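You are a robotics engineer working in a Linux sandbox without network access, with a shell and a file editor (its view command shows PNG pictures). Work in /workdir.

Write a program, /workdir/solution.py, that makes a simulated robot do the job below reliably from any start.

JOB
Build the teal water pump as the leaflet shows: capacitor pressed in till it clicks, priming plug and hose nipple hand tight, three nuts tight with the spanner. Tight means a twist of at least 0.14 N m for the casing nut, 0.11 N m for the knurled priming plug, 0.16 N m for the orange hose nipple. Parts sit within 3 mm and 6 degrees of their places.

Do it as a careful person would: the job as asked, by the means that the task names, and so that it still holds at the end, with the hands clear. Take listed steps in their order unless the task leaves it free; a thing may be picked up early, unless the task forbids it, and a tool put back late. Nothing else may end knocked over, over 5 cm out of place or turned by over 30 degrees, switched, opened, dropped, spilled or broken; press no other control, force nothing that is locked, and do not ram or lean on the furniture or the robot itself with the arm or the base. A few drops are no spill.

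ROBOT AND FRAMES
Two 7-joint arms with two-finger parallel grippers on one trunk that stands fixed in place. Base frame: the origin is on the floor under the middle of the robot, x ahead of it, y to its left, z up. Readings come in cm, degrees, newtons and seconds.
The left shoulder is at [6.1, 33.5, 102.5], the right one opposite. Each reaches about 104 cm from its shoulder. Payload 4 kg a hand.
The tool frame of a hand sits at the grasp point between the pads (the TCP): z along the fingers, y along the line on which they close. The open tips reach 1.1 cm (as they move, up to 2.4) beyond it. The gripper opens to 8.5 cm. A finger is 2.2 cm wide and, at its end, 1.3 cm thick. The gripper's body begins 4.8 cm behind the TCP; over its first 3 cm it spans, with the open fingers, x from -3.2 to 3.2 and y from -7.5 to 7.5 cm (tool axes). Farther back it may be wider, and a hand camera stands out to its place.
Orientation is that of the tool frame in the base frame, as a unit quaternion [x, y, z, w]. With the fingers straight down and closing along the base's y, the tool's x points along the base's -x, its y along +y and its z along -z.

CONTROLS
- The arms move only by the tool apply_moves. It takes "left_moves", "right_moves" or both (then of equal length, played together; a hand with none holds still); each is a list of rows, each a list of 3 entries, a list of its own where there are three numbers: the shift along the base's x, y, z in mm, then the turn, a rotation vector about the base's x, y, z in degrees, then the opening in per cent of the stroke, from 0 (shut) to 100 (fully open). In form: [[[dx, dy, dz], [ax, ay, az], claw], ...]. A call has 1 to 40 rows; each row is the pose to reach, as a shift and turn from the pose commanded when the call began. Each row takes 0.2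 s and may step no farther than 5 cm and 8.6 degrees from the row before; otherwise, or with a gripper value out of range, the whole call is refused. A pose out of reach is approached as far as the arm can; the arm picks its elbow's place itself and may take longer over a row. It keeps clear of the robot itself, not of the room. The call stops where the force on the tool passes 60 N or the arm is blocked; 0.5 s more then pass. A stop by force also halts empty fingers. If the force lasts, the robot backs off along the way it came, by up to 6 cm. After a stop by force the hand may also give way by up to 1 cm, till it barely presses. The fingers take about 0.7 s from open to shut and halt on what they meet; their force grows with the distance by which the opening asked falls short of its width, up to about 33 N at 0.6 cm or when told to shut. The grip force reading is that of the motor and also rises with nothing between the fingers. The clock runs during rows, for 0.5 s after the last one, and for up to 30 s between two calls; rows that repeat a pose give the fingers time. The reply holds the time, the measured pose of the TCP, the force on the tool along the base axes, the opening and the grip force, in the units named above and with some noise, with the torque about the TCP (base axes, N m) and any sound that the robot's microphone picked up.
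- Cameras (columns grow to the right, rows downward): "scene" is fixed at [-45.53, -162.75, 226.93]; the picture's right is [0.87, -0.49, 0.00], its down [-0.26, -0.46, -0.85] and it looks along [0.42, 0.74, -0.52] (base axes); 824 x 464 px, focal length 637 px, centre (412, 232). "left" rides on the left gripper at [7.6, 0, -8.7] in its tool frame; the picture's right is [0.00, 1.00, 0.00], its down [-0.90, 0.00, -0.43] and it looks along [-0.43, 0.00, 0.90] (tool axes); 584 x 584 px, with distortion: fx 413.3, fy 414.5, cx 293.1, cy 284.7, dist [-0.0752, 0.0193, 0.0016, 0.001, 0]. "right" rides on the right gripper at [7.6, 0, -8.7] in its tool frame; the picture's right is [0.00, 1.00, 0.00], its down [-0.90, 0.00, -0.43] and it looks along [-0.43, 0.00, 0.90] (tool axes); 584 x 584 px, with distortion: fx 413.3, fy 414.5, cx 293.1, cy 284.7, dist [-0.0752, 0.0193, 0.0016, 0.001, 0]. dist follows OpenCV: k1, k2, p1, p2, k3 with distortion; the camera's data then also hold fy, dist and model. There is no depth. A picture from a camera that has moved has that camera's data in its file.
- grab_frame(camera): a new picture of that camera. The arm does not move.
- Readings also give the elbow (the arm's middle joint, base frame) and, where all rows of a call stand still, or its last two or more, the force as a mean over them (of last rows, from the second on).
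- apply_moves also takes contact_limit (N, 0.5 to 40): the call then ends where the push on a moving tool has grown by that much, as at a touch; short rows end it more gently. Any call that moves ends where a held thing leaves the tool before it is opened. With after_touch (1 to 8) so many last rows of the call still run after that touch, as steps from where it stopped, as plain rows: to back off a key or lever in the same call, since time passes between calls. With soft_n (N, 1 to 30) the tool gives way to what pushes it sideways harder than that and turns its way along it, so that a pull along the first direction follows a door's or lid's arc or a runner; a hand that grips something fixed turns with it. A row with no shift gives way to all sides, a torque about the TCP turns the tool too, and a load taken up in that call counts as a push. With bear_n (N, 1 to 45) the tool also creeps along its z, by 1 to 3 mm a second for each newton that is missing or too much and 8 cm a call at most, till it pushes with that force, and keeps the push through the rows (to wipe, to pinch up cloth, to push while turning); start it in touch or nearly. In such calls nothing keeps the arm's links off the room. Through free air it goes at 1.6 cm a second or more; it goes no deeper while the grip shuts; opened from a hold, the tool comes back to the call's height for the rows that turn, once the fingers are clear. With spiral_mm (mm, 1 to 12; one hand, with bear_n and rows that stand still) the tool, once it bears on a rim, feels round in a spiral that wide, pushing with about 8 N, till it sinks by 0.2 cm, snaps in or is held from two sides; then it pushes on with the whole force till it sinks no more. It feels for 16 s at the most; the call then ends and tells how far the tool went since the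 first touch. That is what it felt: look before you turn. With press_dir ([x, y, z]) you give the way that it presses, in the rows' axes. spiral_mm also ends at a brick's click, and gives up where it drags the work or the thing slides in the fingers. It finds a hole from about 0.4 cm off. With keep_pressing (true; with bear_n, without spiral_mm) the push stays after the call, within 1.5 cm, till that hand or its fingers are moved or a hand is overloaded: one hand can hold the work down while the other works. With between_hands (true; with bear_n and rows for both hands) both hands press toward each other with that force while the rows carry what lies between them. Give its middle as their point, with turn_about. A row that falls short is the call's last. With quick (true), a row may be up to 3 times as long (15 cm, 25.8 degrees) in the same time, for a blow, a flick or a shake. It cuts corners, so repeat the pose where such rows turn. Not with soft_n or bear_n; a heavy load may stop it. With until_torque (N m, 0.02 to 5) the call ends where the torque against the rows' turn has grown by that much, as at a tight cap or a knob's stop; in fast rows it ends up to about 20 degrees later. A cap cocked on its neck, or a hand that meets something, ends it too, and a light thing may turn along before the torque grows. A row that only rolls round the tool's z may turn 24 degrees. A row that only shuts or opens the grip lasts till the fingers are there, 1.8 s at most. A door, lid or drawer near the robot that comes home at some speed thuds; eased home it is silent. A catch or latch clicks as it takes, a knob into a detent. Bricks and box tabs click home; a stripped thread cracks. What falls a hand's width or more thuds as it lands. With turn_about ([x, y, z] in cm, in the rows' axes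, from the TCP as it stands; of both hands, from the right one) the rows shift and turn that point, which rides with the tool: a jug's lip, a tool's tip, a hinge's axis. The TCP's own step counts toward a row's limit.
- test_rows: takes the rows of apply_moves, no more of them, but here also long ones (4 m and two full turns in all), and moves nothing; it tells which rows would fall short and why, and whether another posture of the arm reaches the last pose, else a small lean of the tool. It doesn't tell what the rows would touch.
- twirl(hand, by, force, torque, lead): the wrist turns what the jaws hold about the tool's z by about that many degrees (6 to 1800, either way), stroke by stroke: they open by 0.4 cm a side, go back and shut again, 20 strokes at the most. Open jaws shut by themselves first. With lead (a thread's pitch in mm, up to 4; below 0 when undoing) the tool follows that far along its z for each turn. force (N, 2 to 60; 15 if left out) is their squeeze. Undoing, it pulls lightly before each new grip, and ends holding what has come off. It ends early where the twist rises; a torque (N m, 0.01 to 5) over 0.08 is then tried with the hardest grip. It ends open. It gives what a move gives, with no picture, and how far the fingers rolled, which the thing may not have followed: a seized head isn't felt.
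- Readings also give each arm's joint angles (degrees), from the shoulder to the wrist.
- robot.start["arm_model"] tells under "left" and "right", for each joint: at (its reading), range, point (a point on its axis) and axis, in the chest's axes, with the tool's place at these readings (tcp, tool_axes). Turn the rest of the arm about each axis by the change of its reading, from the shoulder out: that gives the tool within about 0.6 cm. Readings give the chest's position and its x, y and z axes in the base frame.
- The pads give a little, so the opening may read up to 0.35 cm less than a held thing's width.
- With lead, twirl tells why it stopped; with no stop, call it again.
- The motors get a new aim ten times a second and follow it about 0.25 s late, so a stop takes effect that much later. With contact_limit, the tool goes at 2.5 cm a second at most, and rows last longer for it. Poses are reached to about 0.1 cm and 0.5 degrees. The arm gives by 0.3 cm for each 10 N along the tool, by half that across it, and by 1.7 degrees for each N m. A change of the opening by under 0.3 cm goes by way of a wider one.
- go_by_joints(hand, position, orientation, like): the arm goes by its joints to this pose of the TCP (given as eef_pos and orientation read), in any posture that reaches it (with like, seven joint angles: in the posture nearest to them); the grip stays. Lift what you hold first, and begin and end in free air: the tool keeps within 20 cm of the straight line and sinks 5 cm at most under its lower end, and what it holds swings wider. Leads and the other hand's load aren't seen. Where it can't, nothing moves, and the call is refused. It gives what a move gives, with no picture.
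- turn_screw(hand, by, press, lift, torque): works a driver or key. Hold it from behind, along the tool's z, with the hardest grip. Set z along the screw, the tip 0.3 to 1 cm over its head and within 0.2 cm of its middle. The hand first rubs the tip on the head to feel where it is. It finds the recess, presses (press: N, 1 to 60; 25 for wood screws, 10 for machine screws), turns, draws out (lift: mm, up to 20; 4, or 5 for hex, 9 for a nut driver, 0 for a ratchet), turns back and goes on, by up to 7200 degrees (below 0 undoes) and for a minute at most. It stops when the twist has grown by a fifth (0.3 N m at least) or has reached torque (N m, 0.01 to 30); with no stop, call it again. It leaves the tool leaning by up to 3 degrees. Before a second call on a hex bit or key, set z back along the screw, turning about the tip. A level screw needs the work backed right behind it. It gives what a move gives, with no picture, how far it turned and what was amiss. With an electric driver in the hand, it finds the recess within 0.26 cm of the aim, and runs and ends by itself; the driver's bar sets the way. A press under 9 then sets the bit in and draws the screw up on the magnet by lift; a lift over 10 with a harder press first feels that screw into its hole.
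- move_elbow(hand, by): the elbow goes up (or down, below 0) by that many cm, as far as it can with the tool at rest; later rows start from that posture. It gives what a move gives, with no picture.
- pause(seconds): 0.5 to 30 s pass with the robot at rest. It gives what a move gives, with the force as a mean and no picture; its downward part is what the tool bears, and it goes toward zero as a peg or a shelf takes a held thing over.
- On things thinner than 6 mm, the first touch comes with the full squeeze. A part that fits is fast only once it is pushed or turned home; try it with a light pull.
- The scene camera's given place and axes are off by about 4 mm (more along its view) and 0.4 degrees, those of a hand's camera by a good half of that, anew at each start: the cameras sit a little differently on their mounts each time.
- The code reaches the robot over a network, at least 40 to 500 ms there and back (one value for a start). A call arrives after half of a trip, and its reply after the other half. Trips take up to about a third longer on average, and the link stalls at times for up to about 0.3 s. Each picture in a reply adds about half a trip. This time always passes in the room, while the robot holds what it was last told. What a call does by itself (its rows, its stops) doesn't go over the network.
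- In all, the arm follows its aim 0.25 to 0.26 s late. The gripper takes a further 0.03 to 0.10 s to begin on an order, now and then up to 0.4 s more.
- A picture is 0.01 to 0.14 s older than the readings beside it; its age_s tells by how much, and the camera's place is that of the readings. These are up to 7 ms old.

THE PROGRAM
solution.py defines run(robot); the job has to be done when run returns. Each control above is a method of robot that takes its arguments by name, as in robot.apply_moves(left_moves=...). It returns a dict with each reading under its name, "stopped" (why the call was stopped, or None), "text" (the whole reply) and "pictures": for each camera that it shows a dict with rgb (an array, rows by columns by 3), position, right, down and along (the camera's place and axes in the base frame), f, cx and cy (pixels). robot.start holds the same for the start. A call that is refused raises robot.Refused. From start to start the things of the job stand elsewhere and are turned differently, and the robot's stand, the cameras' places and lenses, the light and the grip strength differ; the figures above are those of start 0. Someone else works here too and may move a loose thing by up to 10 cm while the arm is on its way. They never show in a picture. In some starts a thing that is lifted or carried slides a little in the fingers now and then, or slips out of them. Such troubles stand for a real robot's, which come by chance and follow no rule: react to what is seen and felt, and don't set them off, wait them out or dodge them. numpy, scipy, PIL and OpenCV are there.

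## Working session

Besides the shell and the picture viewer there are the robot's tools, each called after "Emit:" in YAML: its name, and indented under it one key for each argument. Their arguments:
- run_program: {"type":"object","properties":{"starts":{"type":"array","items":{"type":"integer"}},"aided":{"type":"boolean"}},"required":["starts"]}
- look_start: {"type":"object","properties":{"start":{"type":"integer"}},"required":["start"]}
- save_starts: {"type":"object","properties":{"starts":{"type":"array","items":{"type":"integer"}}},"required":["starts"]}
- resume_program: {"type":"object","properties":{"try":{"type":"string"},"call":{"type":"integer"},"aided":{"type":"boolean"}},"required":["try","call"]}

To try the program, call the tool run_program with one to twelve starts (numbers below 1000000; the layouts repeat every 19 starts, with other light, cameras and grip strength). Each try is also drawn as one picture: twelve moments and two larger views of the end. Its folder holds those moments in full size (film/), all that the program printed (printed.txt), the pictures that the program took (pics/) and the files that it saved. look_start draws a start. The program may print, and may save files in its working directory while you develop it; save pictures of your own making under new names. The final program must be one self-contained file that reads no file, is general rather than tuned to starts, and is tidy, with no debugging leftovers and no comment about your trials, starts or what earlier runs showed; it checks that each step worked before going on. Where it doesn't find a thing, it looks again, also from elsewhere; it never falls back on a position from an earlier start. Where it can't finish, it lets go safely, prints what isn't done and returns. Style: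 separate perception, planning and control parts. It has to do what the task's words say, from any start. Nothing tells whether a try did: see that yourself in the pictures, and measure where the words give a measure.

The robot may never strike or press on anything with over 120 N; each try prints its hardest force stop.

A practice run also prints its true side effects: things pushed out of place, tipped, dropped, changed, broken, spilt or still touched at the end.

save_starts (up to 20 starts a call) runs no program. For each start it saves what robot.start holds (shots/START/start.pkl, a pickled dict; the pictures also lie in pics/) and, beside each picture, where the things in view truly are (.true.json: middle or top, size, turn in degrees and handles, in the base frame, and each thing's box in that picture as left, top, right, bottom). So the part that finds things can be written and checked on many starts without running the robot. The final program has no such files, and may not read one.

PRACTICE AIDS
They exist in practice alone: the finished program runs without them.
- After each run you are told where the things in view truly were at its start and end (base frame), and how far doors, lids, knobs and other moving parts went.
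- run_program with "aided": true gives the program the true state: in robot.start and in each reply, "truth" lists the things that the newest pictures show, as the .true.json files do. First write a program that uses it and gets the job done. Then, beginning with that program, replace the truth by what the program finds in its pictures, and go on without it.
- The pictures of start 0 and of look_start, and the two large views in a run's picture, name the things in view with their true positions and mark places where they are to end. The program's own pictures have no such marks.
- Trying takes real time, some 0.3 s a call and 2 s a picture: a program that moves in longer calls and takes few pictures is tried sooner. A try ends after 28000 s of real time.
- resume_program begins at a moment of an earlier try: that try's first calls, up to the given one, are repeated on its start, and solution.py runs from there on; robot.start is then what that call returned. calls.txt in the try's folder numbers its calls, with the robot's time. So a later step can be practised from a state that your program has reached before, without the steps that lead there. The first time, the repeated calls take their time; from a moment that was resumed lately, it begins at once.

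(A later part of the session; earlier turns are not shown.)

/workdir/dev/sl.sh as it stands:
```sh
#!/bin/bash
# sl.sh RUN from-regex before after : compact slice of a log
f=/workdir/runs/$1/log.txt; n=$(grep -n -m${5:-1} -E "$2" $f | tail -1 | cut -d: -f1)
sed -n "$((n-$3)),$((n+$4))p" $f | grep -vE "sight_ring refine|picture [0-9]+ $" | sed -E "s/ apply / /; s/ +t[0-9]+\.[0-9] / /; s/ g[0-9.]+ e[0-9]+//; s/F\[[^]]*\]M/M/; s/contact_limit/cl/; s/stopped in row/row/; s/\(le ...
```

```bash
cd /workdir; sed -n 370,545p dev/src/30_percept.py; grep -n "SHIELD" dev/src/20_parts.py
```

```text
MAP_STEP = 0.15
MAP_XS, MAP_YS = np.arange(46.0, 91.0, MAP_STEP), np.arange(-10.0, 62.0, MAP_STEP)
MAP_LEVEL = 1.2             # over the bench
LEANING = 25.0              # a part that leans more than this has fallen over


def fallen(part, pose):
    return part.solid is not None and lean_of(pose) > (90.0 if part is SHIELD else LEANING)


def is_mat(image):
    return np.hypot((image[..., 0] / image[..., 1] - 0.9) / 0.06, (image[..., 2] / image[..., 1] - 0.98) / 0.1) < 1


def is_wood(image):
    return np.hypot(image[..., 0] / image[..., 1] - 1.28, image[..., 2] / image[..., 1] - 0.7) < 0.13


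def bench_map(view, bench):
    """The bench as a view shows it, with the colour cast and the exposure taken out, and its mask."""
    image, clear = view.plan(MAP_XS, MAP_YS, bench + MAP_LEVEL)
    image = (cv2.GaussianBlur(image, (0, 0), 0.7) + 4) / view.white
    return (image / np.median(image[is_mat(image) & (clear > 0.9)])).astype(np.float32), clear > 0.9


def novelties(maps, earlier, part, bench, trail):
    """Points where something of a part's size has turned up on the bench, the plainest near its trail first."""
    def likelihood(item):
        return item[0] / (1 + (np.linalg.norm(trail - item[1][:2], axis=1).min(initial=40.0) / 10) ** 2)

    found, near = [], np.ones((3, 3))
    size = min(part.radius, 2.5) / MAP_STEP
    for (now, clear), (was, _) in zip(maps, earlier):
        change = np.maximum(now - cv2.dilate(was, near), cv2.erode(was, near) - now).max(2)
        plain = is_mat(now) | is_wood(now) | (part.colour != "teal") & (now[..., 1] > 1.3 * now[..., 0])
        density = cv2.GaussianBlur(np.clip(4 * change - 0.3, 0, 1) * (clear & ~plain), (0, 0), 0.7 * size)
        peaks = np.argwhere((density == maximum_filter(density, int(3 * size))) & (density > 0.1))
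        found += [(density[i, j], np.array([MAP_XS[i], MAP_YS[j], bench])) for i, j in peaks]
    return [point for _, point in sorted(found, key=likelihood, reverse=True)]


def tumbled(views, part, point):
    """The likeliest poses of a part that has fallen over near a point; the first view is from above."""
    def polish(pose):
        return refine(views, part.solid, pose, (0.15, 0.15, 0.15, 0.7 * angle, 0.7 * angle, 0), 0.002, pose[:3, :3])

    middle, reach = point + UP * max(part.solid.cylinders)[0], 1.2 + 0.25 * max(part.height, part.radius)
    steps = np.arange(-reach, reach, min(0.3, part.radius / 5))
    middles = middle + np.array(list(itertools.product(steps, steps, [0.0])))
    angle = np.clip(60 / part.height, 4, 15)
    found = []
    for yaw, lean in [(0, 180), *itertools.product(np.arange(0, 360, angle), (65, 90, 115))]:
        rotation = turn(UP, yaw) @ turn([1, 0, 0], lean)
        poses = np.tile(frame(rotation=rotation), (len(middles), 1, 1))
        poses[:, :3, 3] = middles - rotation[:, 2] * part.height / 2
        scores = agreement(views[:1], part.solid, poses, min(0.12, part.radius / 12))
        found.append((scores.max(), poses[scores.argmax()]))
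    sight = (views[0].eye - middle) / (views[0].eye - middle)[2]
    nudges = np.arange(-0.6, 0.61, 0.12)
    likely = [pose for _, pose in found[:1] + sorted(found[1:], key=lambda item: -item[0])[:10]]
    flat = [pose for _, pose in sorted(found, key=lambda item: -item[0]) if abs(pose[2, 2]) < 0.1][:3]
    fits = [refine(views, part.solid, pose, (0.3, 0.3, 0, 0, 0, angle)) for pose in flat]
    for pose in likely:
        centre = place(pose, UP * part.height / 2)
        for _ in range(2):
            options = [shifted(turned(pose, dip, centre, pose[:3, 0]), sight * rise)
                       for dip in np.arange(-12, 13, 3) for rise in np.arange(-2.6, 3.2, 0.2)]
            options = [p for p in options if place(p, part.solid.edges.points)[:, 2].min() > point[2] - 0.4] or [pose]
            pose = options[agreement(views, part.solid, options, 0.07).argmax()]
            options = [pose @ frame(shift) for shift in itertools.product(nudges, nudges, nudges[3:-3:2])]
            pose = options[agreement(views, part.solid, options, 0.05).argmax()]
            centre = place(pose, UP * part.height / 2)
        fits.append(polish(pose))
    return fits + [polish(pose) for pose, _ in sorted(fits, key=lambda fit: -fit[1])[:3]]


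def red_marks(views, pose):
    """How well the capacitor's red leads and letters show where a pose has them."""
    total = 0.0
    for view, (marks, toll) in itertools.product(views, ((CAPACITOR_LEADS, 0.04), (CAPACITOR_LETTERS, 0.0))):
        points = Solid(marks, CAPACITOR.solid.cylinders).seen_from(place(inverse(pose), view.eye))[0]
        if len(points):
            r, g, b = (sample(view.rgb, view.project(place(pose, points))) / view.white).T
            total += np.sum(((r > 1.25 * g) & (b > 0.85 * g)) - toll)
    return total


def propped(views, part, pose, leans):
    """The fit of a wide, flat part that may lean more or less than a pose; the first view is from above."""
    centre = place(pose, UP * part.circles[0][1])
    sight = (views[0].eye - centre) / (views[0].eye - centre)[2]
    tipped = [turned(pose, lean, centre, polar(1, toward)) for lean in leans for toward in range(0, 360, 15)]
    options = [shifted(option, sight * rise) for option in tipped for rise in np.arange(-2.4, 2.5, 0.3)]
    pose = options[agreement(views, part.rings, options, 0.1).argmax()]
    pose = refine(views, part.rings, pose, (0.3, 0.3, 0.4, 5, 5, 0), 0.0, pose[:3, :3])[0]
    pose = best_yaw(views, part.outline, pose, part.period) if part.period else pose
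    return refine(views, part.outline, pose, (0.15, 0.15, 0.2, 3, 3, 3 * bool(part.period)), 0.0, pose[:3, :3])


def aslant(views, part, point):
    """The fit of a wide, flat part that rests round a point at any lean; the first view is from above."""
    def openness(poses):
        """Seen edge on, its circles would fit any straight line."""
        return np.clip(5 * (unit(views[0].eye - poses[..., :3, 3]) * poses[..., :3, 2]).sum(-1) - 1.2, 0, 1)

    sparse, top = Outline(part.rings.points[::4], part.rings.tangents[::4]), UP * part.circles[0][1]
    steps = np.arange(-6.0, 6.1, 0.3)
    middles = point + top + np.array(list(itertools.product(steps, steps, (-1.0, 2.0))))
    poses, scores = [], []
    for lean, toward in itertools.product(range(5, 70, 10), range(0, 360, 15)):
        options = np.tile(frame(rotation=turn(polar(1, toward), lean)), (len(middles), 1, 1))
        options[:, :3, 3] = middles - options[0, :3, :3] @ top
        fit = agreement(views[:1], sparse, options, 0.15) * openness(options)
        best = np.argsort(-fit)[:12]
        poses += list(options[best])
        scores += list(fit[best] * [0.3 + colour_share(views[:1], part, pose) for pose in options[best]])
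    likely = []
    for pose in (poses[index] for index in np.argsort(scores)[::-1]):
        if len(likely) < 12 and all(gap(pose @ frame(top), other @ frame(top)) > 1.0 for other in likely):
            likely.append(pose)
    fits = [propped(views, part, pose, (4, 9)) for pose in likely]
    fits = [(pose, score * openness(pose) * (1 + lean_of(pose) / 250)) for pose, score in fits]
    return max(fits, key=lambda fit: fit[1])


def standing(views, part, point, taken):
    """The likeliest poses of a part that stands near a point, straight or a little tipped."""
    area = around(frame(point), 1.5 + part.extent)
    found = [fit for rise in (0, 1, 2) for fit in detect(views, part, point[2] + rise, area, taken, 2, 0.6)]
    fits = []
    for pose, _ in sorted(found, key=lambda fit: -fit[1])[:2]:
        straight, tipped = (refine(views, part.outline, pose, (0.3, 0.3, 0.4, lean, lean, 4 * bool(part.period)), 0.002)
                            for lean in (0, 10))
        if part in (SHIELD, UNDERSIDE, CASING):
            tipped = max(tipped, propped(views, part, pose, range(6, 37, 6)), key=lambda fit: fit[1])
        fits.append(tipped if tipped[1] > straight[1] + 0.04 * (part.radius < 3) else straight)
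    return fits


def study(views, part, point, taken, steep=False):
    """The pose of a part that has come to rest near a point, whichever way up, and its score.

    steep: whether there is something high for it to lean on.
    """
    def merit(fit):
        edges = sum(len(part.solid.seen_from(place(inverse(fit[0]), view.eye))[0]) for view in views)
        return agreement(views, part.solid, fit[0])[0] * edges ** 0.25 * (0.3 + colour_share(views, part, fit[0]))

    if part is PLUG:
        views = [view.tinted() for view in views]
    fits, tumbles = standing(views, part, point, taken), part.solid and part is not SHIELD
    if part is SHIELD:
        fits += [(part.upended(pose), score) for pose, score in standing(views, UNDERSIDE, point, taken)]
    if steep and part.wide and all(score < part.sure for _, score in fits):
        fits.append(aslant(views, part, point))
        if part is SHIELD and fits[-1][1] < part.sure:
            pose, score = aslant(views, UNDERSIDE, point)
            fits.append((part.upended(pose), score))
    if tumbles:
        fits = [(pose, score) for pose, score in fits if pose[2, 3] > point[2] - 0.3]
        trust = 0.55 if part is NUT else 1.0        # any straight edge looks much like a nut on its side
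        fits += [(pose, trust * score) for pose, score in tumbled(views, part, point)
                 if lean_of(pose) > LEANING
                 and all(gap(pose @ frame(UP * part.height / 2), other) > radius for other, radius in taken)]
    if not fits:
        return None, 0.0
    pose, score = max(fits, key=merit if tumbles else lambda fit: fit[1])
    score *= min(1.0, 0.5 + colour_share(views, part, pose))
    if part is CAPACITOR:
        pose = max(pose, part.upended(pose), key=lambda option: red_marks(views, option))
    elif part.solid and part.solid.reversible and lean_of(pose) > 90:
        pose = part.upended(pose)
    if np.radians(lean_of(pose)) * part.extent < 0.13:
        pose = upright(pose[:3, 3], yaw_of(pose))
    return pose, score

163:SHIELD_RIM = threefold(ear(1.59) + ring(4.7, 1.6, arc=(18, 102))) + ring(3.5, 2.05)
185:SHIELD = Part("end shield", ring(0.72, 2.63) + ring(2.04, 2.6) + ring(3.12, 2.06) + SHIELD_RIM,
212:SHIELDED = crowned(SHIELD, 10.8)
213:GASKETED = crowned(GASKET, 12.4, SHIELD_RIM.moved(frame(UP * 10.8)))
```

```bash
cd /workdir; W=170 dev/sl.sh 035_start6 "INJECT toss" 6 30 | cut -c1-190; echo; W=170 dev/sl.sh 035_start10 "INJECT toss" 14 30 | cut -c1-190; grep -E "PRINT" runs/035_start{1,3,9,10}/log.txt | cut -c1-160
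```

```text
#201 go_by -> [69.86,45.16,100.87] y85.7 l49.5 F[-0.5,0.7,-2.6] T[-0.12,0.04,0.04] w4.09 
#202 go_by -> [71.18,45.03,100.89] y40.6 l60.2 F[0.5,0.2,-4.2] T[-0.07,0.11,-0.01] w4.09 
#203 go_by -> [72.65,45.02,100.96] y-3.6 l79.9 F[0.1,0.0,-2.3] T[0.0,0.13,-0.01] w4.09 
#204 [36] [0.0,0.0,-178.5] r0.0 c0 {'cl': 12} -> [72.68,45.09,83.11] y-2.9 l80.1 F[0.3,0.0,-2.8] T[0.0,0.1,-0.02] w4.09 
#205 [4] [-70.0,0.0,40.0] r0.0 c71 -> [65.86,44.41,87.24] y-2.6 l79.9 F[0.3,-0.6,0.2] T[0.02,-0.01,-0.01] w6.03 the left forearm leant on something,up to 18 N
#206 pause -> [65.84,44.34,87.32] y-2.7 l80.3 M[0.06,0.06,-0.04] T[-0.02,0.0,0.01] w6.03 the left forearm leant on something,up to 22 N
INJECT toss
#207 [9] [0.0,-20.4,40.0] r0.0 c71 {'cl': 8} -> [65.69,43.02,91.14] y-2.9 l80.1 F[-1.4,-0.5,-0.3] T[0.0,0.02,-0.02] w6.03 the left forearm leant on something,up to 22 N
#208 [2] [0.0,0.0,0.0] r0.0 c100 -> [65.69,43.02,91.12] y-2.9 l80.1 M[-0.15,-0.04,-0.05] T[0.0,0.03,-0.02] w8.52 
#209 [2] [-0.0,-0.8,34.5] r0.2 c100 -> [65.54,42.92,94.62] y-3.4 l79.9 F[-0.1,0.1,-0.2] T[0.02,-0.02,0.03] w8.52 
#210 go_by -> [68.1,44.36,94.62] y-10.5 l56.9 F[0.2,0.1,-0.3] T[-0.05,0.03,-0.02] w8.52 
#211 go_by -> [69.44,45.11,94.66] y0.2 l37.9 F[0.9,0.9,-0.4] T[-0.02,-0.01,-0.02] w8.52 
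#212 go_by -> [70.76,45.84,94.61] y0.2 l25.3 F[0.3,0.1,-0.7] T[-0.02,-0.01,0.01] w8.52 
#213 [18] [0.0,0.0,-85.4] r0.0 c100 {'cl': 12} -> [70.7,45.85,86.02] y0.1 l25.3 F[0.9,0.7,0.8] T[-0.02,0.03,0.0] w8.52 
#215 picture 31 T shield [76.3,47.9,79.6] y-91.0 t90
#216 [3] [-0.9,0.2,85.4] r0.1 c100 -> [70.61,45.91,94.51] y0.2 l25.4 F[0.1,-0.5,0.4] T[0.03,0.01,0.03] w8.52 
#217 go_by -> [78.09,47.34,94.59] y-0.0 l25.5 F[0.6,-0.5,-0.2] T[-0.02,0.04,0.0] w8.52 
#218 [18] [0.0,0.0,-85.4] r0.0 c100 {'cl': 12} -> [78.01,47.36,86.0] y-0.0 l25.5 F[-0.5,-0.3,0.8] T[-0.02,0.03,0.0] w8.52 
#221 [3] [0.1,-0.2,85.4] r0.1 c100 -> [78.06,47.33,94.49] y-0.1 l25.5 F[0.0,0.2,-0.7] T[-0.01,-0.02,0.0] w8.52 
#222 go_by -> [63.55,47.55,94.59] y0.0 l25.5 F[-0.4,-0.3,0.2] T[-0.01,0.0,0.02] w8.52 
#223 [18] [0.0,0.0,-85.4] r0.0 c100 {'cl': 12} -> [63.61,47.6,86.02] y0.0 l25.4 F[0.9,0.8,0.4] T[0.01,0.03,0.02] w8.52 
    search study end shield at [73.9 44.8 74.1] -> (76.60,46.86,73.56) y5.7 l44.5 axis b-32 mid [77.37 46.38 74.49] s0.12
#226 [3] [0.4,0.4,85.4] r0.1 c100 -> [63.67,47.5,94.52] y0.0 l25.4 F[-0.3,-0.5,0.0] T[0.01,-0.04,0.02] w8.52 
#227 go_by -> [51.11,42.02,99.01] y0.1 l25.1 F[-1.0,0.2,-0.1] T[0.0,0.03,-0.01] w8.52 
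#230 go_by -> [67.05,44.04,99.02] y0.1 l25.0 F[0.4,-1.0,0.0] T[-0.01,0.01,-0.02] w8.52 
#233 go_by -> [65.03,13.96,99.0] y-0.1 l25.0 F[-0.1,0.2,-0.2] T[0.01,0.01,-0.01] w8.52 
#236 go_by -> [49.01,14.0,94.96] y0.2 l25.3 F[0.1,-0.4,-0.5] T[0.02,0.04,-0.02] w8.52 
    leads detect end shield (55.93,-3.36,74.07) y20.4 l0.0 s0.13 | (78.17,47.23,74.07) y17.0 l0.0 s0.11
    leads novelties [[77.9, 48.5], [77.0, 47.0], [68.3, 26.3], [67.6, 26.6]]
#239 go_by -> [75.04,49.47,94.54] y0.2 l25.2 F[0.5,0.0,0.4] T[-0.02,0.03,-0.01] w8.52 
#240 [18] [0.0,0.0,-85.4] r0.0 c100 {'cl': 12} -> [75.01,49.53,86.05] y0.1 l25.2 F[0.1,-0.8,0.8] T[-0.02,0.02,0.03] w8.52 


#354 [6] [-0.0,-0.7,-27.0] r0.1 c68 {'cl': 6} -> [70.6,46.33,79.87] y70.0 l15.9 F[0.1,0.2,0.5] T[-0.01,0.01,-0.01] w5.77 
#355 [6] [0.0,0.0,-13.0] r0.0 c68 {'cl': 5} -> [70.6,46.36,78.57] y70.0 l15.9 F[0.3,0.2,0.8] T[0.01,-0.02,-0.02] w5.77 
#356 [4] [0.0,0.0,0.0] r0.0 c68 -> [70.6,46.37,78.6] y70.0 l15.9 M[0.13,-0.06,-0.05] T[0.01,-0.01,-0.01] w5.77 
#357 [2] [0.0,0.0,0.0] r0.0 c0 -> [70.62,46.38,78.61] y70.1 l15.9 M[0.01,0.14,0.72] T[-0.03,-0.11,0.03] w4.06 
#358 [3] [0.0,0.0,30.0] r0.0 c0 -> [70.52,46.41,81.61] y70.1 l15.8 F[0.3,0.0,-2.2] T[0.02,-0.02,0.02] w4.06 
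#360 picture 65 T shield [70.7,45.1,78.3] y-159.0 t0
    check_hold in_hand end shield (70.37,45.99,77.00) y50.9 l0.2 change p[0.04 0.04 0.02] r[0.2 0.  0.1] s0.71
#361 [7] [-46.1,-14.0,193.4] r0.2 c0 -> [66.08,44.96,100.82] y70.1 l15.9 F[0.3,-0.4,-3.9] T[0.0,0.06,0.0] w4.06 
#362 go_by -> [69.27,44.61,100.82] y75.1 l36.8 F[-0.2,0.2,-2.7] T[-0.07,0.01,0.01] w4.06 
#363 go_by -> [70.85,44.55,100.84] y48.8 l56.2 F[0.4,0.1,-3.1] T[-0.04,0.1,-0.04] w4.06 
#364 go_by -> [72.56,44.47,100.83] y10.1 l80.0 F[0.3,-0.4,-2.1] T[0.01,0.15,0.0] w4.06 
#365 [35] [0.0,0.0,-173.7] r0.0 c0 {'cl': 12} -> [72.53,44.46,83.44] y9.7 l80.0 F[0.1,0.4,-2.8] T[-0.02,0.08,0.02] w4.06 
#366 [4] [-70.0,0.0,40.0] r0.0 c71 -> [65.56,44.4,87.63] y10.1 l79.9 F[-0.2,-0.3,0.3] T[0.01,0.02,0.01] w6.02 
#367 pause -> [65.59,44.44,87.58] y9.7 l79.9 M[0.13,-0.08,-0.14] T[0.02,0.0,-0.01] w6.02 
INJECT toss
#368 [8] [0.0,0.0,40.0] r0.0 c71 {'cl': 8} -> [65.55,44.45,91.48] y10.1 l79.9 F[1.7,0.4,0.3] T[0.01,0.03,0.0] w6.02 
#369 [2] [0.0,0.0,0.0] r0.0 c100 -> [65.55,44.44,91.47] y10.1 l79.9 M[0.07,0.15,-0.07] T[0.01,0.01,-0.04] w8.55 
#370 [1] [-0.1,0.3,29.7] r0.3 c100 -> [65.47,44.48,94.38] y9.6 l79.9 F[-0.1,0.6,-0.3] T[-0.02,0.0,-0.02] w8.55 
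#371 go_by -> [68.09,45.26,94.51] y1.3 l52.1 F[-0.4,0.3,0.6] T[0.02,-0.01,-0.03] w8.55 
#372 go_by -> [69.44,45.69,94.58] y3.8 l36.3 F[0.1,-0.1,-0.7] T[0.0,0.0,0.01] w8.55 
#373 go_by -> [70.71,46.11,94.47] y0.2 l25.5 F[-0.4,-1.0,-0.2] T[-0.02,0.01,0.03] w8.55 
#374 [18] [0.0,0.0,-85.4] r0.0 c100 {'cl': 12} -> [70.63,46.16,85.96] y0.2 l25.5 F[0.6,-0.3,-0.2] T[-0.01,-0.01,0.02] w8.55 
#376 picture 66 T shield [75.3,47.4,78.4] y108.0 t90
#377 [3] [-0.5,0.7,85.4] r0.3 c100 -> [70.57,46.12,94.6] y0.2 l25.5 F[0.0,0.0,1.3] T[0.04,0.0,0.01] w8.55 
#378 go_by -> [77.86,47.73,94.43] y0.2 l25.5 F[0.0,0.2,0.5] T[-0.02,0.01,0.0] w8.55 
#379 [18] [0.0,0.0,-85.4] r0.0 c100 {'cl': 12} -> [77.85,47.81,85.86] y0.2 l25.5 F[-0.1,0.1,0.7] T[0.04,0.04,0.01] w8.55 
#382 [3] [-0.2,0.2,85.4] r0.3 c100 -> [77.78,47.69,94.51] y0.2 l25.5 F[-0.3,-0.9,-0.5] T[0.0,0.03,0.0] w8.55 
#383 go_by -> [63.43,47.68,94.46] y0.2 l25.7 F[0.7,-0.4,-0.2] T[0.0,0.01,-0.01] w8.55 
#384 [18] [0.0,0.0,-85.4] r0.0 c100 {'cl': 12} -> [63.39,47.69,85.77] y0.2 l25.7 F[-0.3,-0.2,0.9] T[0.01,0.03,0.05] w8.55 
    search study end shield at [73.8 45.1 74. ] -> (75.39,50.24,75.55) y-22.9 l129.8 axis b-165 mid [74.42 49.98 74.71] s0.08
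#387 [3] [-0.4,0.1,85.4] r0.3 c100 -> [63.47,47.6,94.37] y0.2 l25.5 F[0.7,0.4,-0.6] T[-0.02,0.0,-0.03] w8.55 
#388 go_by -> [51.04,41.99,98.9] y0.1 l25.2 F[-0.4,-0.3,-0.9] T[0.02,-0.02,-0.01] w8.55 
#391 go_by -> [67.08,44.02,98.9] y0.1 l25.1 F[0.1,0.2,0.4] T[0.0,0.03,-0.03] w8.55 
#394 go_by -> [65.07,13.97,98.91] y0.2 l24.7 F[0.7,0.0,0.0] T[-0.05,0.03,0.01] w8.55 
#397 go_by -> [49.07,13.97,94.89] y-0.1 l25.1 F[-0.1,0.1,-0.7] T[0.04,0.01,-0.03] w8.55 
    leads detect end shield (55.99,-3.20,73.99) y20.0 l0.0 s0.12 | (75.40,49.50,73.99) y34.0 l0.0 s0.11
    leads novelties [[76.7, 48.7], [75.8, 51.7], [52.7, 52.9], [67.4, 31.6], [52.6, 50.0], [67.7, 26.2], [68.3, 26.2]]
#400 go_by -> [73.8,49.6,94.47] y0.2 l25.4 F[-0.1,-0.3,1.0] T[-0.01,-0.02,0.02] w8.55 
#401 [18] [0.0,0.0,-85.4] r0.0 c100 {'cl': 12} -> [73.71,49.68,85.95] y0.2 l25.4 F[0.3,-0.2,-0.9] T[-0.01,0.0,-0.03] w8.55 
runs/035_start1/log.txt:PRINT upset: the fingers did not close on it
runs/035_start1/log.txt:PRINT upset: it was not where it had been
runs/035_start1/log.txt:PRINT upset: the fingers did not close on it
runs/035_start1/log.txt:PRINT rss 302 real 830 calls 223 t 600.9 cpu 93
runs/035_start3/log.txt:PRINT upset: it slipped out of the fingers
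runs/035_start3/log.txt:PRINT upset: it has shifted in the fingers
runs/035_start3/log.txt:PRINT upset: it has shifted in the fingers
runs/035_start3/log.txt:PRINT rss 356 real 724 calls 189 t 475.4 cpu 84
runs/035_start9/log.txt:PRINT upset: it slipped out of the fingers
runs/035_start9/log.txt:PRINT upset: it slipped out of the fingers
runs/035_start9/log.txt:PRINT upset: it slipped out of the fingers
runs/035_start9/log.txt:PRINT upset: the fingers did not close on it
runs/035_start9/log.txt:PRINT rss 403 real 1480 calls 405 t 1070.4 cpu 168
runs/035_start10/log.txt:PRINT upset: it slipped out of the fingers
runs/035_start10/log.txt:PRINT upset: the fingers did not close on it
runs/035_start10/log.txt:PRINT again: the end shield is not to be found
runs/035_start10/log.txt:PRINT rss 405 real 2123 calls 587 t 1383.8 cpu 441
```

```bash
cd /workdir; sed -n 155,200p dev/src/20_parts.py; grep -n "def shield_lifts" -A42 dev/src/40_plan.py
```

```text
STUDS = threefold(ring(0.3, STUD_TOP, (STUD_CIRCLE, 0, 0)) + rod(0.4, 13.6, 14.7, (STUD_CIRCLE, 0, 0)))
CUP_RIM = ring(1.55, 6.5, CUP) + ring(1.83, 6.57, CUP)
HOUSING_RIM = (ring(4.34, 11.08) + ring(4.67, 11.12)
               + threefold(ring(0.92, 11.13, (STUD_CIRCLE, 0, 0), (-120, 120))))
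FINS = ring(5.7, 0.0) + ring(5.7, 9.5)
OUTLET = ring(1.2, 4.2, polar(6.6, -60.0))
CAPACITOR_LEADS = ring(0.2, 5.85) + ring(0.45, 5.85) + ring(0.7, 5.85)
CAPACITOR_LETTERS = ring(1.5, 4.4) + ring(1.5, 4.7) + ring(1.5, 5.0)
SHIELD_RIM = threefold(ear(1.59) + ring(4.7, 1.6, arc=(18, 102))) + ring(3.5, 2.05)
STUD_END = ring(0.3, 0.0)
STUD_IN_NUT = STUD_END + hexagon(1.3, -0.72)
SHAFT_END = flatted(0.555, 0.42, 13.4)
NUT_EDGES = sum((path([polar(0.75, a, 0.05), polar(0.75, a, 0.6)], 0.1) for a in range(0, 360, 60)),
                hexagon(1.3, 0.0) + hexagon(1.3, 0.64) + ring(0.4, 0.0) + ring(0.4, 0.64))
SPANNER_RING = ring(1.02, 0.8) + ring(0.73, 0.8)
SPANNER_SHANK = sum((path([(1.4, s * 0.66, 0.55), (4.0, s * 0.55, 0.55), (10.5, s * 0.62, 0.55),
                           (13.4, s * 0.82, 0.55)], 0.4) for s in (-1, 1)), Outline())

HOUSING = Part("housing", HOUSING_RIM + ring(2.24, 9.6) + CUP_RIM + STUDS,
               ((4.34, 11.08), (4.67, 11.12), (2.24, 9.6)), 5.6, STUD_TOP, 0.0, 360)
CAPACITOR = Part("capacitor", ring(1.48, 5.7) + rod(1.5, 2.8, 5.5), ((1.48, 5.7),), 1.5, 5.8, 1.8,
                 0, "white", ((1.2, 5.7),), ring(1.5, 0.05, arc=(-50, 50)) + ring(1.5, 0.05, arc=(-45, 45)),
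                 solid=lathed((1.5, 0.03, 5.75)))
ROTOR = Part("rotor", ring(1.37, 6.85) + ring(2.08, 6.8) + ring(0.77, 8.2) + ring(0.58, 8.2) + ring(0.555, 13.4)
             + rod(0.6, 8.4, 11.3) + rod(2.2, 2.0, 6.4), ((1.37, 6.85), (2.08, 6.8), (0.555, 13.4)),
             2.2, 13.4, 1.6, 0, "grey", ((1.7, 6.85),), sure=0.35,
             solid=lathed((0.58, 0.1, 1.78), (2.22, 1.78, 6.65), (0.8, 6.65, 8.17), (0.58, 8.17, 13.4)))
BEARING = Part("bearing", ring(0.6, 0.93) + ring(0.86, 0.93) + ring(1.36, 0.9) + ring(1.57, 0.9),
               ((0.6, 0.93), (0.86, 0.93), (1.36, 0.9), (1.57, 0.9)), 1.6, 1.0, 1.0, 0,
               "grey", ((1.1, 0.9),), solid=lathed((1.58, 0.05, 0.95), bore=0.6, reversible=True))
SHIELD = Part("end shield", ring(0.72, 2.63) + ring(2.04, 2.6) + ring(3.12, 2.06) + SHIELD_RIM,
              ((0.72, 2.63), (2.04, 2.6), (3.12, 2.06), (4.7, 1.6)), 4.7, 2.6, 0.0, 120,
              "grey", ((1.4, 2.6), (4.1, 1.6)), solid=lathed((4.7, 0.4, 1.6), (2.05, 1.6, 2.6)))
UNDERSIDE = Part("end shield", ring(0.64, 1.15) + ring(1.68, 2.0) + ring(3.7, 2.6) + ring(4.19, 2.55)
                 + threefold(ear(2.2) + ring(4.7, 2.23, arc=(18, 102))),
                 ((0.64, 1.15), (1.68, 2.0), (3.7, 2.6), (4.19, 2.55)), 4.7, 2.6, 0.0, 120, "grey", ((2.7, 2.05),))
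GASKET = Part("gasket", ring(3.66, 0.2) + ring(4.49, 0.2), ((3.66, 0.2), (4.49, 0.2)), 4.5, 0.2,
              2.0, 0, "red", ((4.07, 0.2),))
SEAL = Part("shaft seal", ring(0.615, 1.39) + ring(1.2, 1.4), ((0.615, 1.39), (1.2, 1.4)), 1.2, 1.4,
            1.0, 0, "black", ((0.9, 1.4),), solid=lathed((1.2, 0, 1.4), bore=0.615, reversible=True))
IMPELLER = Part("impeller", ring(0.7, 1.5) + ring(1.06, 1.45) + ring(2.88, 0.18) + vanes(),
                ((0.7, 1.5), (1.06, 1.45), (2.88, 0.18)), 2.9, 1.5, 1.0, 60, "brass", ((2.0, 0.4),),
                solid=lathed((2.88, 0, 0.18), (1.06, 0.18, 1.5), bore=0.62))
CASING = Part("casing", ring(1.04, 6.12) + ring(1.76, 6.1) + ring(3.7, 4.38) + ring(4.1, 3.81)
              + threefold(ear(1.0)) + ring(0.525, 4.95, PLUG_PORT) + ring(0.92, 4.93, PLUG_PORT),
              ((1.04, 6.12), (1.76, 6.1), (4.1, 3.81)), 4.6, 6.2, 0.0, 360, "teal", ((2.8, 4.4),))
236:def shield_lifts(pose):
237-    """Ways to stand the upturned shield on its edge, one finger in its recess and one on its rim."""
238-    for yaw, askew, side, tilt in itertools.product(STUD_ANGLES, (0, -10, 10), (1, -1), (-12, -17)):
239-        grip = Grip(3.45, 1.17, tilt, 0.6, offset=(0, 2.97 * side))
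240-        grasp = SHIELD.upended(pose) @ grip.pose(np.zeros(3), yaw + askew)
241-        yield Lift(grasp, grip.width, tilt + 92, 0.2 * abs(askew) - 1.5 * tilt)
242-
243-
244-def level_lifts(part, pose):
245-    """Ways to carry an upright part elsewhere."""
246-    grip = next(seat.grip for seat in SEATS if seat.part is part)
247-    for yaw, lean in itertools.product(grip.yaws(pose), (0, 12)):
248-        grasp = tipping(pose) @ grip.pose(pose[:3, 3], yaw, grip.tilt + lean)
249-        yield Lift(grasp, grip.width, grip.tilt + lean, lean + 0.03 * abs(yaw))
250-
251-
252-def can_take_plumb(kinematics, grip, pose, ground):
253-    """Whether the upright hand gets down to a low part, clear of all that is tall."""
254-    def free(grasp):
255-        points = np.vstack([hand_points(grasp, grip.width + grip.spare), place(grasp, box_points(HAND_WRIST, 5))])
256-        return kinematics.reaches(raised(grasp, 4)) and ground.overlap(points[points[:, 2] > ground.bench + 2.5]) < 1
257-
258-    return any(free(grip.pose(pose[:3, 3], yaw)) for yaw in grip.yaws(pose) if abs(yaw) < 125)
259-
260-
261-def choose_lift(kinematics, part, pose, ground, shun, clear):
262-    """The best way to take a part that has gone astray; shun: grasps that have failed."""
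263-    def cost(lift):
264-        again = sum(np.linalg.norm(turn_between(lift.grasp, grasp)) < 13 for grasp in shun)
265-        return lift.cost + 1000 * again + 8 * ground.overlap(lift.points(lift.grasp))
266-
267-    def off_the_bench(lift):
268-        lowest = min(hand_points(lift.grasp, lift.width + spare)[:, 2].min() for spare in (0, LIFT_SPARE))
269-        return lowest > ground.bench + 0.05
270-
271-    options = level_lifts(part, pose)
272-    if fallen(part, pose):
273-        options = filter(off_the_bench, shield_lifts(pose) if part is SHIELD else lifts(part, pose))
274-    for lift in sorted(options, key=cost):
275-        if kinematics.can_descend(lift.grasp, clear):
276-            return lift
277-    raise Failed("it lies out of the arm's reach")
278-
```

```bash
cd /workdir; W=170 dev/sl.sh 035_start3 "it has shifted" 24 14 1 | cut -c1-200; echo ....; W=170 dev/sl.sh 035_start3 "it has shifted" 16 14 2 | cut -c1-200
```

```text
#107 go_by -> [67.08,44.02,98.91] y0.0 l24.8 F[-0.1,-0.4,-0.1] T[0.03,0.0,-0.01] w8.5 
#110 go_by -> [65.09,13.99,99.02] y0.3 l24.7 F[0.5,-0.8,0.0] T[-0.01,-0.01,0.02] w8.5 
#113 go_by -> [49.04,13.99,95.01] y-0.2 l25.0 F[-0.4,0.7,-0.2] T[-0.03,-0.01,-0.02] w8.5 
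    turn_over choose_lift [67.13 38.5  78.52] yaw 169 tilt 19 w3.5 set 80 cost 18
    turn_over choose_spot (70.52,45.08,79.06) y20.0 l100.0
#116 [2] [0.0,0.0,0.0] r0.0 c58 -> [49.06,13.99,94.99] y-0.2 l25.0 M[0.19,0.11,-0.28] T[-0.02,0.02,0.03] w5.01 
#117 [2] [0.1,-0.1,47.0] r0.2 c58 -> [49.06,14.1,99.7] y-0.2 l25.0 F[0.1,0.0,-0.3] T[-0.02,0.02,0.0] w5.01 
#118 go_by -> [67.19,38.55,99.63] y169.5 l18.8 F[-0.6,-0.9,1.0] T[-0.02,0.0,0.02] w5.01 
#119 [35] [0.0,0.0,-171.4] r0.0 c58 {'cl': 12} -> [67.06,38.5,82.46] y169.4 l18.9 F[0.7,-0.7,0.2] T[-0.02,0.0,0.05] w5.01 
#120 [4] [0.0,0.0,-15.0] r0.0 c58 -> [67.19,38.46,80.95] y169.4 l18.9 M[-0.14,0.17,-0.44] T[0.02,0.0,0.0] w5.01 
#121 [4] [-0.4,0.2,0.4] r0.0 c58 -> [67.1,38.52,80.99] y169.4 l18.9 M[0.09,0.07,-0.04] T[0.0,-0.02,0.0] w5.01 
#122 [11] [0.4,-0.2,-25.4] r0.0 c58 {'cl': 5} -> [67.15,38.54,78.56] y169.5 l18.9 F[0.2,-0.4,0.7] T[-0.01,0.03,-0.01] w5.01 
#123 [4] [0.0,0.0,0.0] r0.0 c58 -> [67.15,38.52,78.56] y169.4 l18.9 M[0.1,0.02,-0.13] T[0.0,-0.01,-0.01] w5.01 
#124 [2] [0.0,0.0,0.0] r0.0 c0 -> [67.14,38.53,78.57] y169.5 l18.9 M[-0.02,-0.12,0.28] T[0.06,-0.02,-0.04] w3.47 
#125 [3] [0.0,0.0,30.0] r0.0 c0 -> [67.13,38.56,81.49] y169.5 l18.8 F[0.1,1.1,-2.3] T[-0.03,0.03,-0.02] w3.47 
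#126 [7] [-0.0,0.6,181.4] r0.4 c0 -> [67.02,38.54,99.89] y169.4 l18.7 F[1.0,-0.7,-2.8] T[-0.07,-0.02,-0.02] w2.99 
#127 go_by -> [68.77,41.77,99.87] y107.7 l43.4 F[0.7,-0.8,-2.6] T[-0.04,0.08,0.04] w2.99 
#128 go_by -> [69.67,43.45,99.73] y81.1 l61.0 F[-0.7,0.3,-3.3] T[0.01,0.13,0.02] w2.99 
#129 go_by -> [70.54,45.11,99.69] y19.9 l80.0 F[0.2,0.6,-3.1] T[0.06,0.12,0.01] w2.99 
#130 [34] [0.0,0.0,-166.0] r0.0 c0 {'cl': 12} -> [70.52,45.04,83.07] y19.9 l80.0 F[0.7,-0.6,-3.0] T[0.1,0.1,-0.01] w2.99 
#131 [5] [0.0,0.0,-28.0] r0.0 c0 -> [70.51,45.09,80.11] y19.9 l80.0 M[-0.03,-0.09,-3.06] T[0.05,0.11,-0.01] w2.99 
PRINT upset: it has shifted in the fingers
#132 [8] [0.0,0.0,40.0] r0.0 c0 {'cl': 14} -> [70.56,45.04,84.16] y19.8 l79.9 F[-0.9,-0.4,-3.7] T[0.05,0.05,-0.02] w2.99 
#133 [5] [0.4,-0.4,140.4] r0.2 c0 -> [70.43,45.02,98.37] y19.9 l80.0 F[0.9,-0.6,-2.5] T[0.06,0.13,0.02] w2.99 
#134 go_by -> [68.77,41.72,98.35] y105.9 l43.6 F[0.4,-0.1,-3.1] T[-0.06,0.1,0.01] w2.99 
#135 go_by -> [67.92,40.2,98.27] y134.5 l25.9 F[0.1,1.1,-3.7] T[-0.12,0.04,-0.06] w2.99 
#136 go_by -> [67.13,38.58,98.27] y169.5 l18.9 F[0.5,-0.5,-2.9] T[-0.08,0.0,-0.01] w2.99 
#137 [34] [0.0,0.0,-167.2] r0.0 c0 {'cl': 12} -> [66.95,38.55,81.45] y169.5 l18.8 F[-0.2,0.3,-2.2] T[-0.1,-0.05,0.01] w2.99 
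#138 [5] [0.0,0.0,-18.0] r0.0 c0 -> [67.22,38.43,79.94] y169.4 l18.5 M[-0.29,0.62,0.62] T[0.25,-0.11,0.02] w2.99 
#139 [4] [-0.5,0.6,-1.0] r0.7 c0 -> [67.14,38.47,79.91] y169.5 l18.8 M[-0.52,0.17,2.86] T[0.35,-0.17,0.0] w2.99 
#140 [4] [-0.0,0.4,-0.8] r0.0 c0 -> [67.12,38.47,79.9] y169.5 l18.8 M[-0.87,-0.91,3.25] T[0.34,-0.16,0.06] w2.99 
#141 [4] [0.1,0.4,-0.8] r0.0 c0 -> [67.02,38.49,79.78] y169.4 l18.9 M[-0.91,-1.24,3.5] T[0.32,-0.15,0.05] w2.99 
#142 [15] [-0.0,-0.0,-15.0] r0.0 c0 {'cl': 5} -> [67.09,38.56,79.29] y169.6 l18.9 F[-0.9,-0.8,0.1] T[0.18,-0.05,0.06] w2.99 row 11 : the force on the tool changed by as m
#143 [2] [0.0,0.0,0.0] r0.0 c43 -> [67.07,38.63,79.19] y169.8 l19.0 M[0.22,-0.08,-0.03] T[0.0,-0.01,0.01] w3.76 
#144 [8] [0.0,0.0,40.0] r0.0 c43 {'cl': 8} -> [67.09,38.69,83.19] y169.8 l19.0 F[0.3,-0.1,0.9] T[0.02,0.0,-0.01] w3.76 
#145 [2] [0.0,0.0,0.0] r0.0 c100 -> [67.05,38.74,83.14] y169.9 l19.2 M[0.04,-0.15,0.14] T[0.0,-0.02,-0.01] w8.5 
....

#174 [2] [0.0,0.0,0.0] r0.0 c58 -> [49.06,13.97,94.95] y0.2 l25.1 M[0.05,-0.11,0.04] T[-0.01,-0.01,0.0] w5.02 
#175 [2] [0.1,-0.3,47.0] r0.2 c58 -> [49.06,13.91,99.64] y0.2 l25.1 F[-0.2,-0.1,0.5] T[-0.02,-0.01,0.0] w5.02 
#176 go_by -> [66.49,44.12,99.65] y179.1 l11.9 F[-0.1,0.2,0.7] T[0.01,-0.01,0.0] w5.02 
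#177 [36] [0.0,0.0,-179.1] r0.0 c58 {'cl': 12} -> [66.52,44.06,81.62] y179.1 l11.9 F[-0.1,-0.9,-0.2] T[-0.01,0.01,-0.02] w5.02 
#178 [4] [0.0,0.0,-15.0] r0.0 c58 -> [66.35,44.12,80.28] y179.0 l11.9 M[-0.02,0.1,-0.36] T[0.01,0.0,-0.03] w5.02 
#179 [4] [1.1,-0.1,-0.2] r0.0 c58 -> [66.55,44.1,80.24] y179.1 l11.9 M[0.06,0.32,0.11] T[0.01,-0.01,-0.01] w5.02 
#180 [10] [-1.1,0.1,-24.8] r0.0 c58 {'cl': 5} -> [66.53,44.09,77.71] y179.1 l11.9 F[0.0,-0.2,-0.1] T[0.01,0.0,0.03] w5.02 
#181 [4] [0.0,0.0,0.0] r0.0 c58 -> [66.55,44.12,77.78] y179.0 l11.9 M[-0.08,-0.09,0.06] T[0.04,-0.02,-0.03] w5.02 
#182 [2] [0.0,0.0,0.0] r0.0 c0 -> [66.53,44.12,77.78] y179.0 l11.9 M[-0.05,-0.02,0.26] T[0.02,-0.02,0.0] w3.48 
#183 [3] [0.0,0.0,30.0] r0.0 c0 -> [66.45,44.13,80.8] y179.1 l12.1 F[0.6,0.5,-2.7] T[0.13,-0.02,0.01] w3.48 
#184 [7] [-0.8,0.3,189.1] r0.2 c0 -> [66.54,44.19,99.7] y179.1 l12.1 F[-1.0,-0.2,-3.6] T[0.06,0.0,0.01] w3.1 
#185 go_by -> [68.94,42.91,99.72] y105.0 l49.0 F[-0.7,1.1,-3.0] T[-0.11,0.02,0.01] w3.1 
#186 go_by -> [70.13,42.16,99.63] y66.6 l61.3 F[0.4,0.3,-2.6] T[-0.09,0.04,-0.02] w3.1 
#187 go_by -> [71.37,41.56,99.59] y-1.0 l79.9 F[0.8,-0.4,-2.8] T[-0.11,0.12,0.06] w3.1 
#188 [34] [0.0,0.0,-166.0] r0.0 c0 {'cl': 12} -> [71.4,41.62,83.07] y-0.6 l79.9 F[0.4,-0.4,-3.4] T[-0.11,0.06,0.0] w3.1 
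#189 [5] [0.0,0.0,-28.0] r0.0 c0 -> [71.45,41.52,80.29] y-0.6 l79.9 M[-0.29,0.27,-3.4] T[-0.07,0.08,0.0] w3.1 
PRINT upset: it has shifted in the fingers
CASEFAIL GaveUp('upset goes on failing')
PRINT rss 356 real 724 calls 189 t 475.4 cpu 84
```

```bash
cd /workdir; W=170 dev/sl.sh 035_start6 "TOPPLED" 26 3 2 | cut -c1-200; echo ....; W=170 dev/sl.sh 035_start9 "TOPPLED" 26 3 2 | cut -c1-200
```

```text
#130 go_by -> [65.24,47.55,99.65] y49.3 l11.8 F[0.4,-0.1,-0.4] T[0.04,0.0,-0.03] w4.94 
#131 [36] [0.0,0.0,-179.4] r0.0 c58 {'cl': 12} -> [65.18,47.53,81.65] y48.8 l11.9 F[0.7,-0.5,-0.1] T[0.03,0.0,-0.02] w4.94 
#132 [4] [0.0,0.0,-15.0] r0.0 c58 -> [65.2,47.51,80.15] y48.8 l11.8 M[0.09,0.0,-0.38] T[-0.02,-0.03,0.03] w4.94 
#133 [4] [-0.1,0.3,0.5] r0.0 c58 -> [65.17,47.59,80.22] y48.8 l11.8 M[-0.13,-0.09,0.08] T[0.0,0.0,-0.02] w4.94 
#134 [11] [0.1,-0.3,-25.5] r0.0 c58 {'cl': 5} -> [65.17,47.55,77.76] y48.8 l11.8 F[0.4,-0.5,-0.5] T[-0.01,-0.03,0.01] w4.94 
#135 [4] [0.0,0.0,0.0] r0.0 c58 -> [65.17,47.55,77.74] y48.8 l11.8 M[-0.1,0.13,0.11] T[0.01,0.0,-0.01] w4.94 
#136 [2] [0.0,0.0,0.0] r0.0 c0 -> [65.17,47.56,77.76] y48.8 l11.8 M[-0.37,0.1,0.49] T[0.04,0.02,-0.01] w3.47 
#137 [3] [0.0,0.0,30.0] r0.0 c0 -> [65.19,47.61,80.75] y48.7 l11.8 F[0.4,0.9,-2.6] T[0.1,0.07,-0.01] w3.47 
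#138 [7] [0.1,0.5,189.4] r0.3 c0 -> [65.14,47.66,99.71] y48.8 l11.7 F[1.3,-0.3,-4.1] T[0.03,0.09,-0.02] w3.47 
#139 go_by -> [69.75,60.52,97.49] y58.5 l22.9 F[-0.2,-15.2,-10.6] T[1.68,0.24,-0.26] w3.47 
#140 go_by -> [69.74,48.3,99.7] y50.6 l51.4 F[-0.1,-0.7,-3.2] T[0.01,0.1,0.03] w3.47 
#141 go_by -> [72.06,48.58,99.71] y22.2 l62.2 F[0.4,-0.1,-2.5] T[0.04,0.08,0.0] w3.47 
#142 go_by -> [74.44,49.04,99.66] y-0.1 l79.9 F[-0.2,0.8,-3.0] T[0.08,0.08,-0.02] w3.47 
#143 [34] [0.0,0.0,-166.0] r0.0 c0 {'cl': 12} -> [74.47,48.99,83.07] y0.4 l79.9 F[-0.1,-0.4,-2.9] T[0.1,0.05,-0.03] w3.47 
#144 [5] [0.0,0.0,-28.0] r0.0 c0 -> [74.43,48.94,80.32] y0.4 l79.9 M[-0.04,-0.2,-3.25] T[0.1,0.05,-0.03] w3.47 
#145 [25] [-0.0,-0.0,-20.0] r0.0 c0 {'cl': 3} -> [74.46,49.03,78.96] y0.9 l80.0 F[0.4,0.0,0.9] T[0.02,0.01,0.01] w3.47 row 21 : the force on the tool changed by as much a
#146 [2] [0.0,0.0,0.0] r0.0 c58 -> [74.43,48.98,78.96] y1.4 l80.0 M[-0.12,0.31,0.03] T[-0.01,0.0,0.03] w4.9 
#147 [15] [-34.5,0.1,6.1] r0.0 c58 -> [70.95,49.07,79.57] y1.4 l80.0 M[-0.2,0.03,-0.03] T[0.03,0.02,0.01] w4.9 
#148 [6] [-0.2,-12.4,150.0] r0.3 c58 -> [70.94,47.82,94.54] y0.9 l80.0 F[-0.1,0.4,-1.0] T[0.02,-0.03,0.03] w4.9 
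#149 go_by -> [74.82,46.96,94.66] y-6.7 l62.3 F[0.6,-0.2,0.2] T[0.01,0.01,-0.02] w4.9 
#150 go_by -> [76.79,46.6,94.69] y4.5 l42.0 F[-0.1,0.7,-0.7] T[0.0,0.02,0.0] w4.9 
#151 go_by -> [78.68,46.07,94.56] y1.2 l30.0 F[-0.8,-0.5,0.0] T[-0.02,-0.03,0.02] w4.9 
#152 [13] [0.0,0.0,-64.7] r0.0 c58 {'cl': 12} -> [78.67,46.08,88.02] y1.5 l29.8 F[0.5,-0.3,0.2] T[-0.01,0.04,0.03] w4.9 
#153 [2] [0.0,0.0,0.0] r0.0 c0 -> [78.69,46.1,88.14] y1.5 l29.9 M[0.29,0.02,0.04] T[-0.03,0.01,0.0] w0.0 
#154 [6] [0.0,0.0,-30.0] r0.0 c0 {'cl': 5} -> [78.69,46.14,85.11] y1.5 l29.9 F[0.3,0.1,0.1] T[0.02,-0.02,0.0] w0.0 
#155 [14] [-55.0,-1.3,10.0] r0.0 c0 {'cl': 8} -> [73.18,46.0,86.14] y1.3 l29.9 F[-0.2,-0.3,0.0] T[0.01,0.02,-0.02] w0.0 
    topple TOPPLED
#156 [8] [0.0,0.0,40.0] r0.0 c0 -> [73.11,46.03,90.14] y1.5 l29.9 F[-0.1,-0.2,-0.4] T[-0.01,-0.01,-0.03] w0.0 
#157 [2] [0.0,0.0,0.0] r0.0 c100 -> [73.12,46.04,90.12] y1.5 l29.9 M[-0.23,-0.03,-0.02] T[-0.01,0.0,0.0] w8.48 
#158 [2] [-0.4,0.8,44.7] r0.2 c100 -> [73.11,45.99,94.68] y1.5 l29.9 F[-0.1,-0.7,0.4] T[-0.02,0.0,0.02] w8.48 
....

#169 go_by -> [68.37,44.75,99.63] y-50.0 l11.9 F[0.1,0.2,0.4] T[0.01,0.02,-0.04] w4.93 
#170 [38] [45.8,4.5,-179.8] r0.0 c58 {'cl': 12} -> [72.95,45.27,81.61] y-50.0 l11.9 F[-0.3,0.1,-0.8] T[0.0,0.0,0.0] w4.93 
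#171 [4] [0.0,0.0,-15.0] r0.0 c58 -> [73.02,45.27,80.05] y-50.0 l11.9 M[-0.12,-0.05,0.04] T[-0.03,0.01,0.05] w4.93 
#172 [4] [-0.5,-0.1,0.6] r0.0 c58 -> [72.92,45.32,80.19] y-50.0 l11.9 M[-0.01,-0.15,-0.05] T[-0.04,-0.04,-0.02] w4.93 
#173 [4] [0.1,-0.4,-0.3] r0.0 c58 -> [72.86,45.23,80.19] y-50.0 l11.9 M[0.08,0.0,-0.09] T[-0.01,-0.01,0.0] w4.93 
#174 [11] [0.5,0.6,-25.3] r0.0 c58 {'cl': 5} -> [72.94,45.27,77.56] y-50.0 l11.9 F[0.1,0.1,-0.3] T[0.04,-0.01,0.0] w4.93 
#175 [4] [0.0,0.0,0.0] r0.0 c58 -> [72.95,45.27,77.59] y-50.0 l11.9 M[-0.01,0.11,-0.15] T[0.02,-0.01,0.02] w4.93 
#176 [2] [0.0,0.0,0.0] r0.0 c0 -> [72.98,45.25,77.6] y-50.0 l11.9 M[-0.34,0.22,0.18] T[0.03,-0.06,0.01] w3.48 
#177 [3] [0.0,0.0,30.0] r0.0 c0 -> [73.0,45.31,80.59] y-50.0 l11.9 F[0.3,0.5,-3.0] T[0.03,-0.06,-0.01] w3.48 
#178 [7] [-47.1,-4.1,189.8] r0.1 c0 -> [68.28,44.81,99.59] y-50.0 l11.9 F[0.5,0.1,-2.6] T[0.04,-0.11,0.04] w3.48 
#179 go_by -> [71.34,46.1,99.52] y-25.2 l47.2 F[-0.3,-0.3,-2.7] T[0.06,0.0,0.01] w3.48 
#180 go_by -> [72.86,46.68,99.6] y-28.3 l60.1 F[0.1,0.1,-1.7] T[0.05,0.09,0.0] w3.48 
#181 go_by -> [74.42,47.52,99.61] y-1.4 l80.1 F[0.1,0.1,-2.3] T[0.05,0.11,0.0] w3.48 
#182 [34] [0.0,0.0,-166.0] r0.0 c0 {'cl': 12} -> [74.4,47.45,82.97] y-1.4 l80.0 F[0.1,-0.6,-3.3] T[0.07,0.06,0.01] w3.48 
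#183 [5] [0.0,0.0,-28.0] r0.0 c0 -> [74.44,47.45,80.3] y0.5 l79.8 M[0.27,-0.09,-3.04] T[0.1,0.06,-0.03] w3.48 
#184 [25] [-0.0,-0.0,-20.0] r0.0 c0 {'cl': 3} -> [74.41,47.5,78.96] y0.9 l79.9 F[-0.2,0.2,0.3] T[0.02,0.02,-0.03] w3.48 row 20 : the force on the tool changed by as much 
#185 [2] [0.0,0.0,0.0] r0.0 c58 -> [74.41,47.5,78.96] y0.9 l79.9 M[0.02,-0.08,0.07] T[-0.01,0.0,0.0] w4.93 
#186 [15] [-34.5,0.0,6.2] r0.0 c58 -> [71.0,47.5,79.67] y0.9 l79.9 M[-0.05,-0.13,0.01] T[-0.01,0.0,0.01] w4.93 
#187 [5] [0.3,0.3,149.5] r0.2 c58 -> [70.87,47.48,94.48] y0.4 l79.8 F[-0.2,0.1,1.1] T[0.01,0.01,0.0] w4.93 
#188 go_by -> [74.68,45.96,94.54] y-6.4 l59.7 F[0.8,0.4,-0.1] T[0.01,-0.02,-0.01] w4.93 
#189 go_by -> [76.64,45.24,94.56] y3.0 l42.0 F[-0.7,0.1,-0.6] T[0.0,0.0,-0.03] w4.93 
#190 go_by -> [78.54,44.57,94.56] y0.8 l30.1 F[-0.9,-0.6,0.8] T[0.0,-0.02,-0.02] w4.93 
#191 [13] [0.0,0.0,-64.7] r0.0 c58 {'cl': 12} -> [78.56,44.56,88.04] y0.8 l30.1 F[-0.6,0.1,0.0] T[0.03,0.01,-0.01] w4.93 
#192 [2] [0.0,0.0,0.0] r0.0 c0 -> [78.54,44.51,88.08] y1.1 l29.9 M[-0.23,-0.18,-0.18] T[-0.01,0.0,0.0] w0.01 
#193 [6] [0.0,0.0,-30.0] r0.0 c0 {'cl': 5} -> [78.58,44.48,85.04] y1.0 l29.9 F[1.2,-0.2,0.8] T[0.01,0.0,0.01] w0.01 
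#194 [14] [-55.0,-0.9,10.0] r0.0 c0 {'cl': 8} -> [73.0,44.45,86.1] y1.1 l29.9 F[0.3,0.1,-0.1] T[0.02,-0.03,0.0] w0.01 
    topple TOPPLED
#195 [8] [0.0,0.0,40.0] r0.0 c0 -> [73.03,44.4,90.1] y1.0 l29.9 F[-0.1,0.2,-0.2] T[0.0,0.01,0.0] w0.01 
#196 [2] [0.0,0.0,0.0] r0.0 c100 -> [73.04,44.4,90.11] y1.0 l29.9 M[-0.01,0.03,-0.05] T[-0.03,0.04,0.01] w8.5 
#197 [2] [-0.1,-0.3,44.7] r0.2 c100 -> [73.05,44.41,94.5] y1.1 l29.8 F[1.2,0.9,-0.7] T[0.02,-0.03,0.02] w8.5 
```

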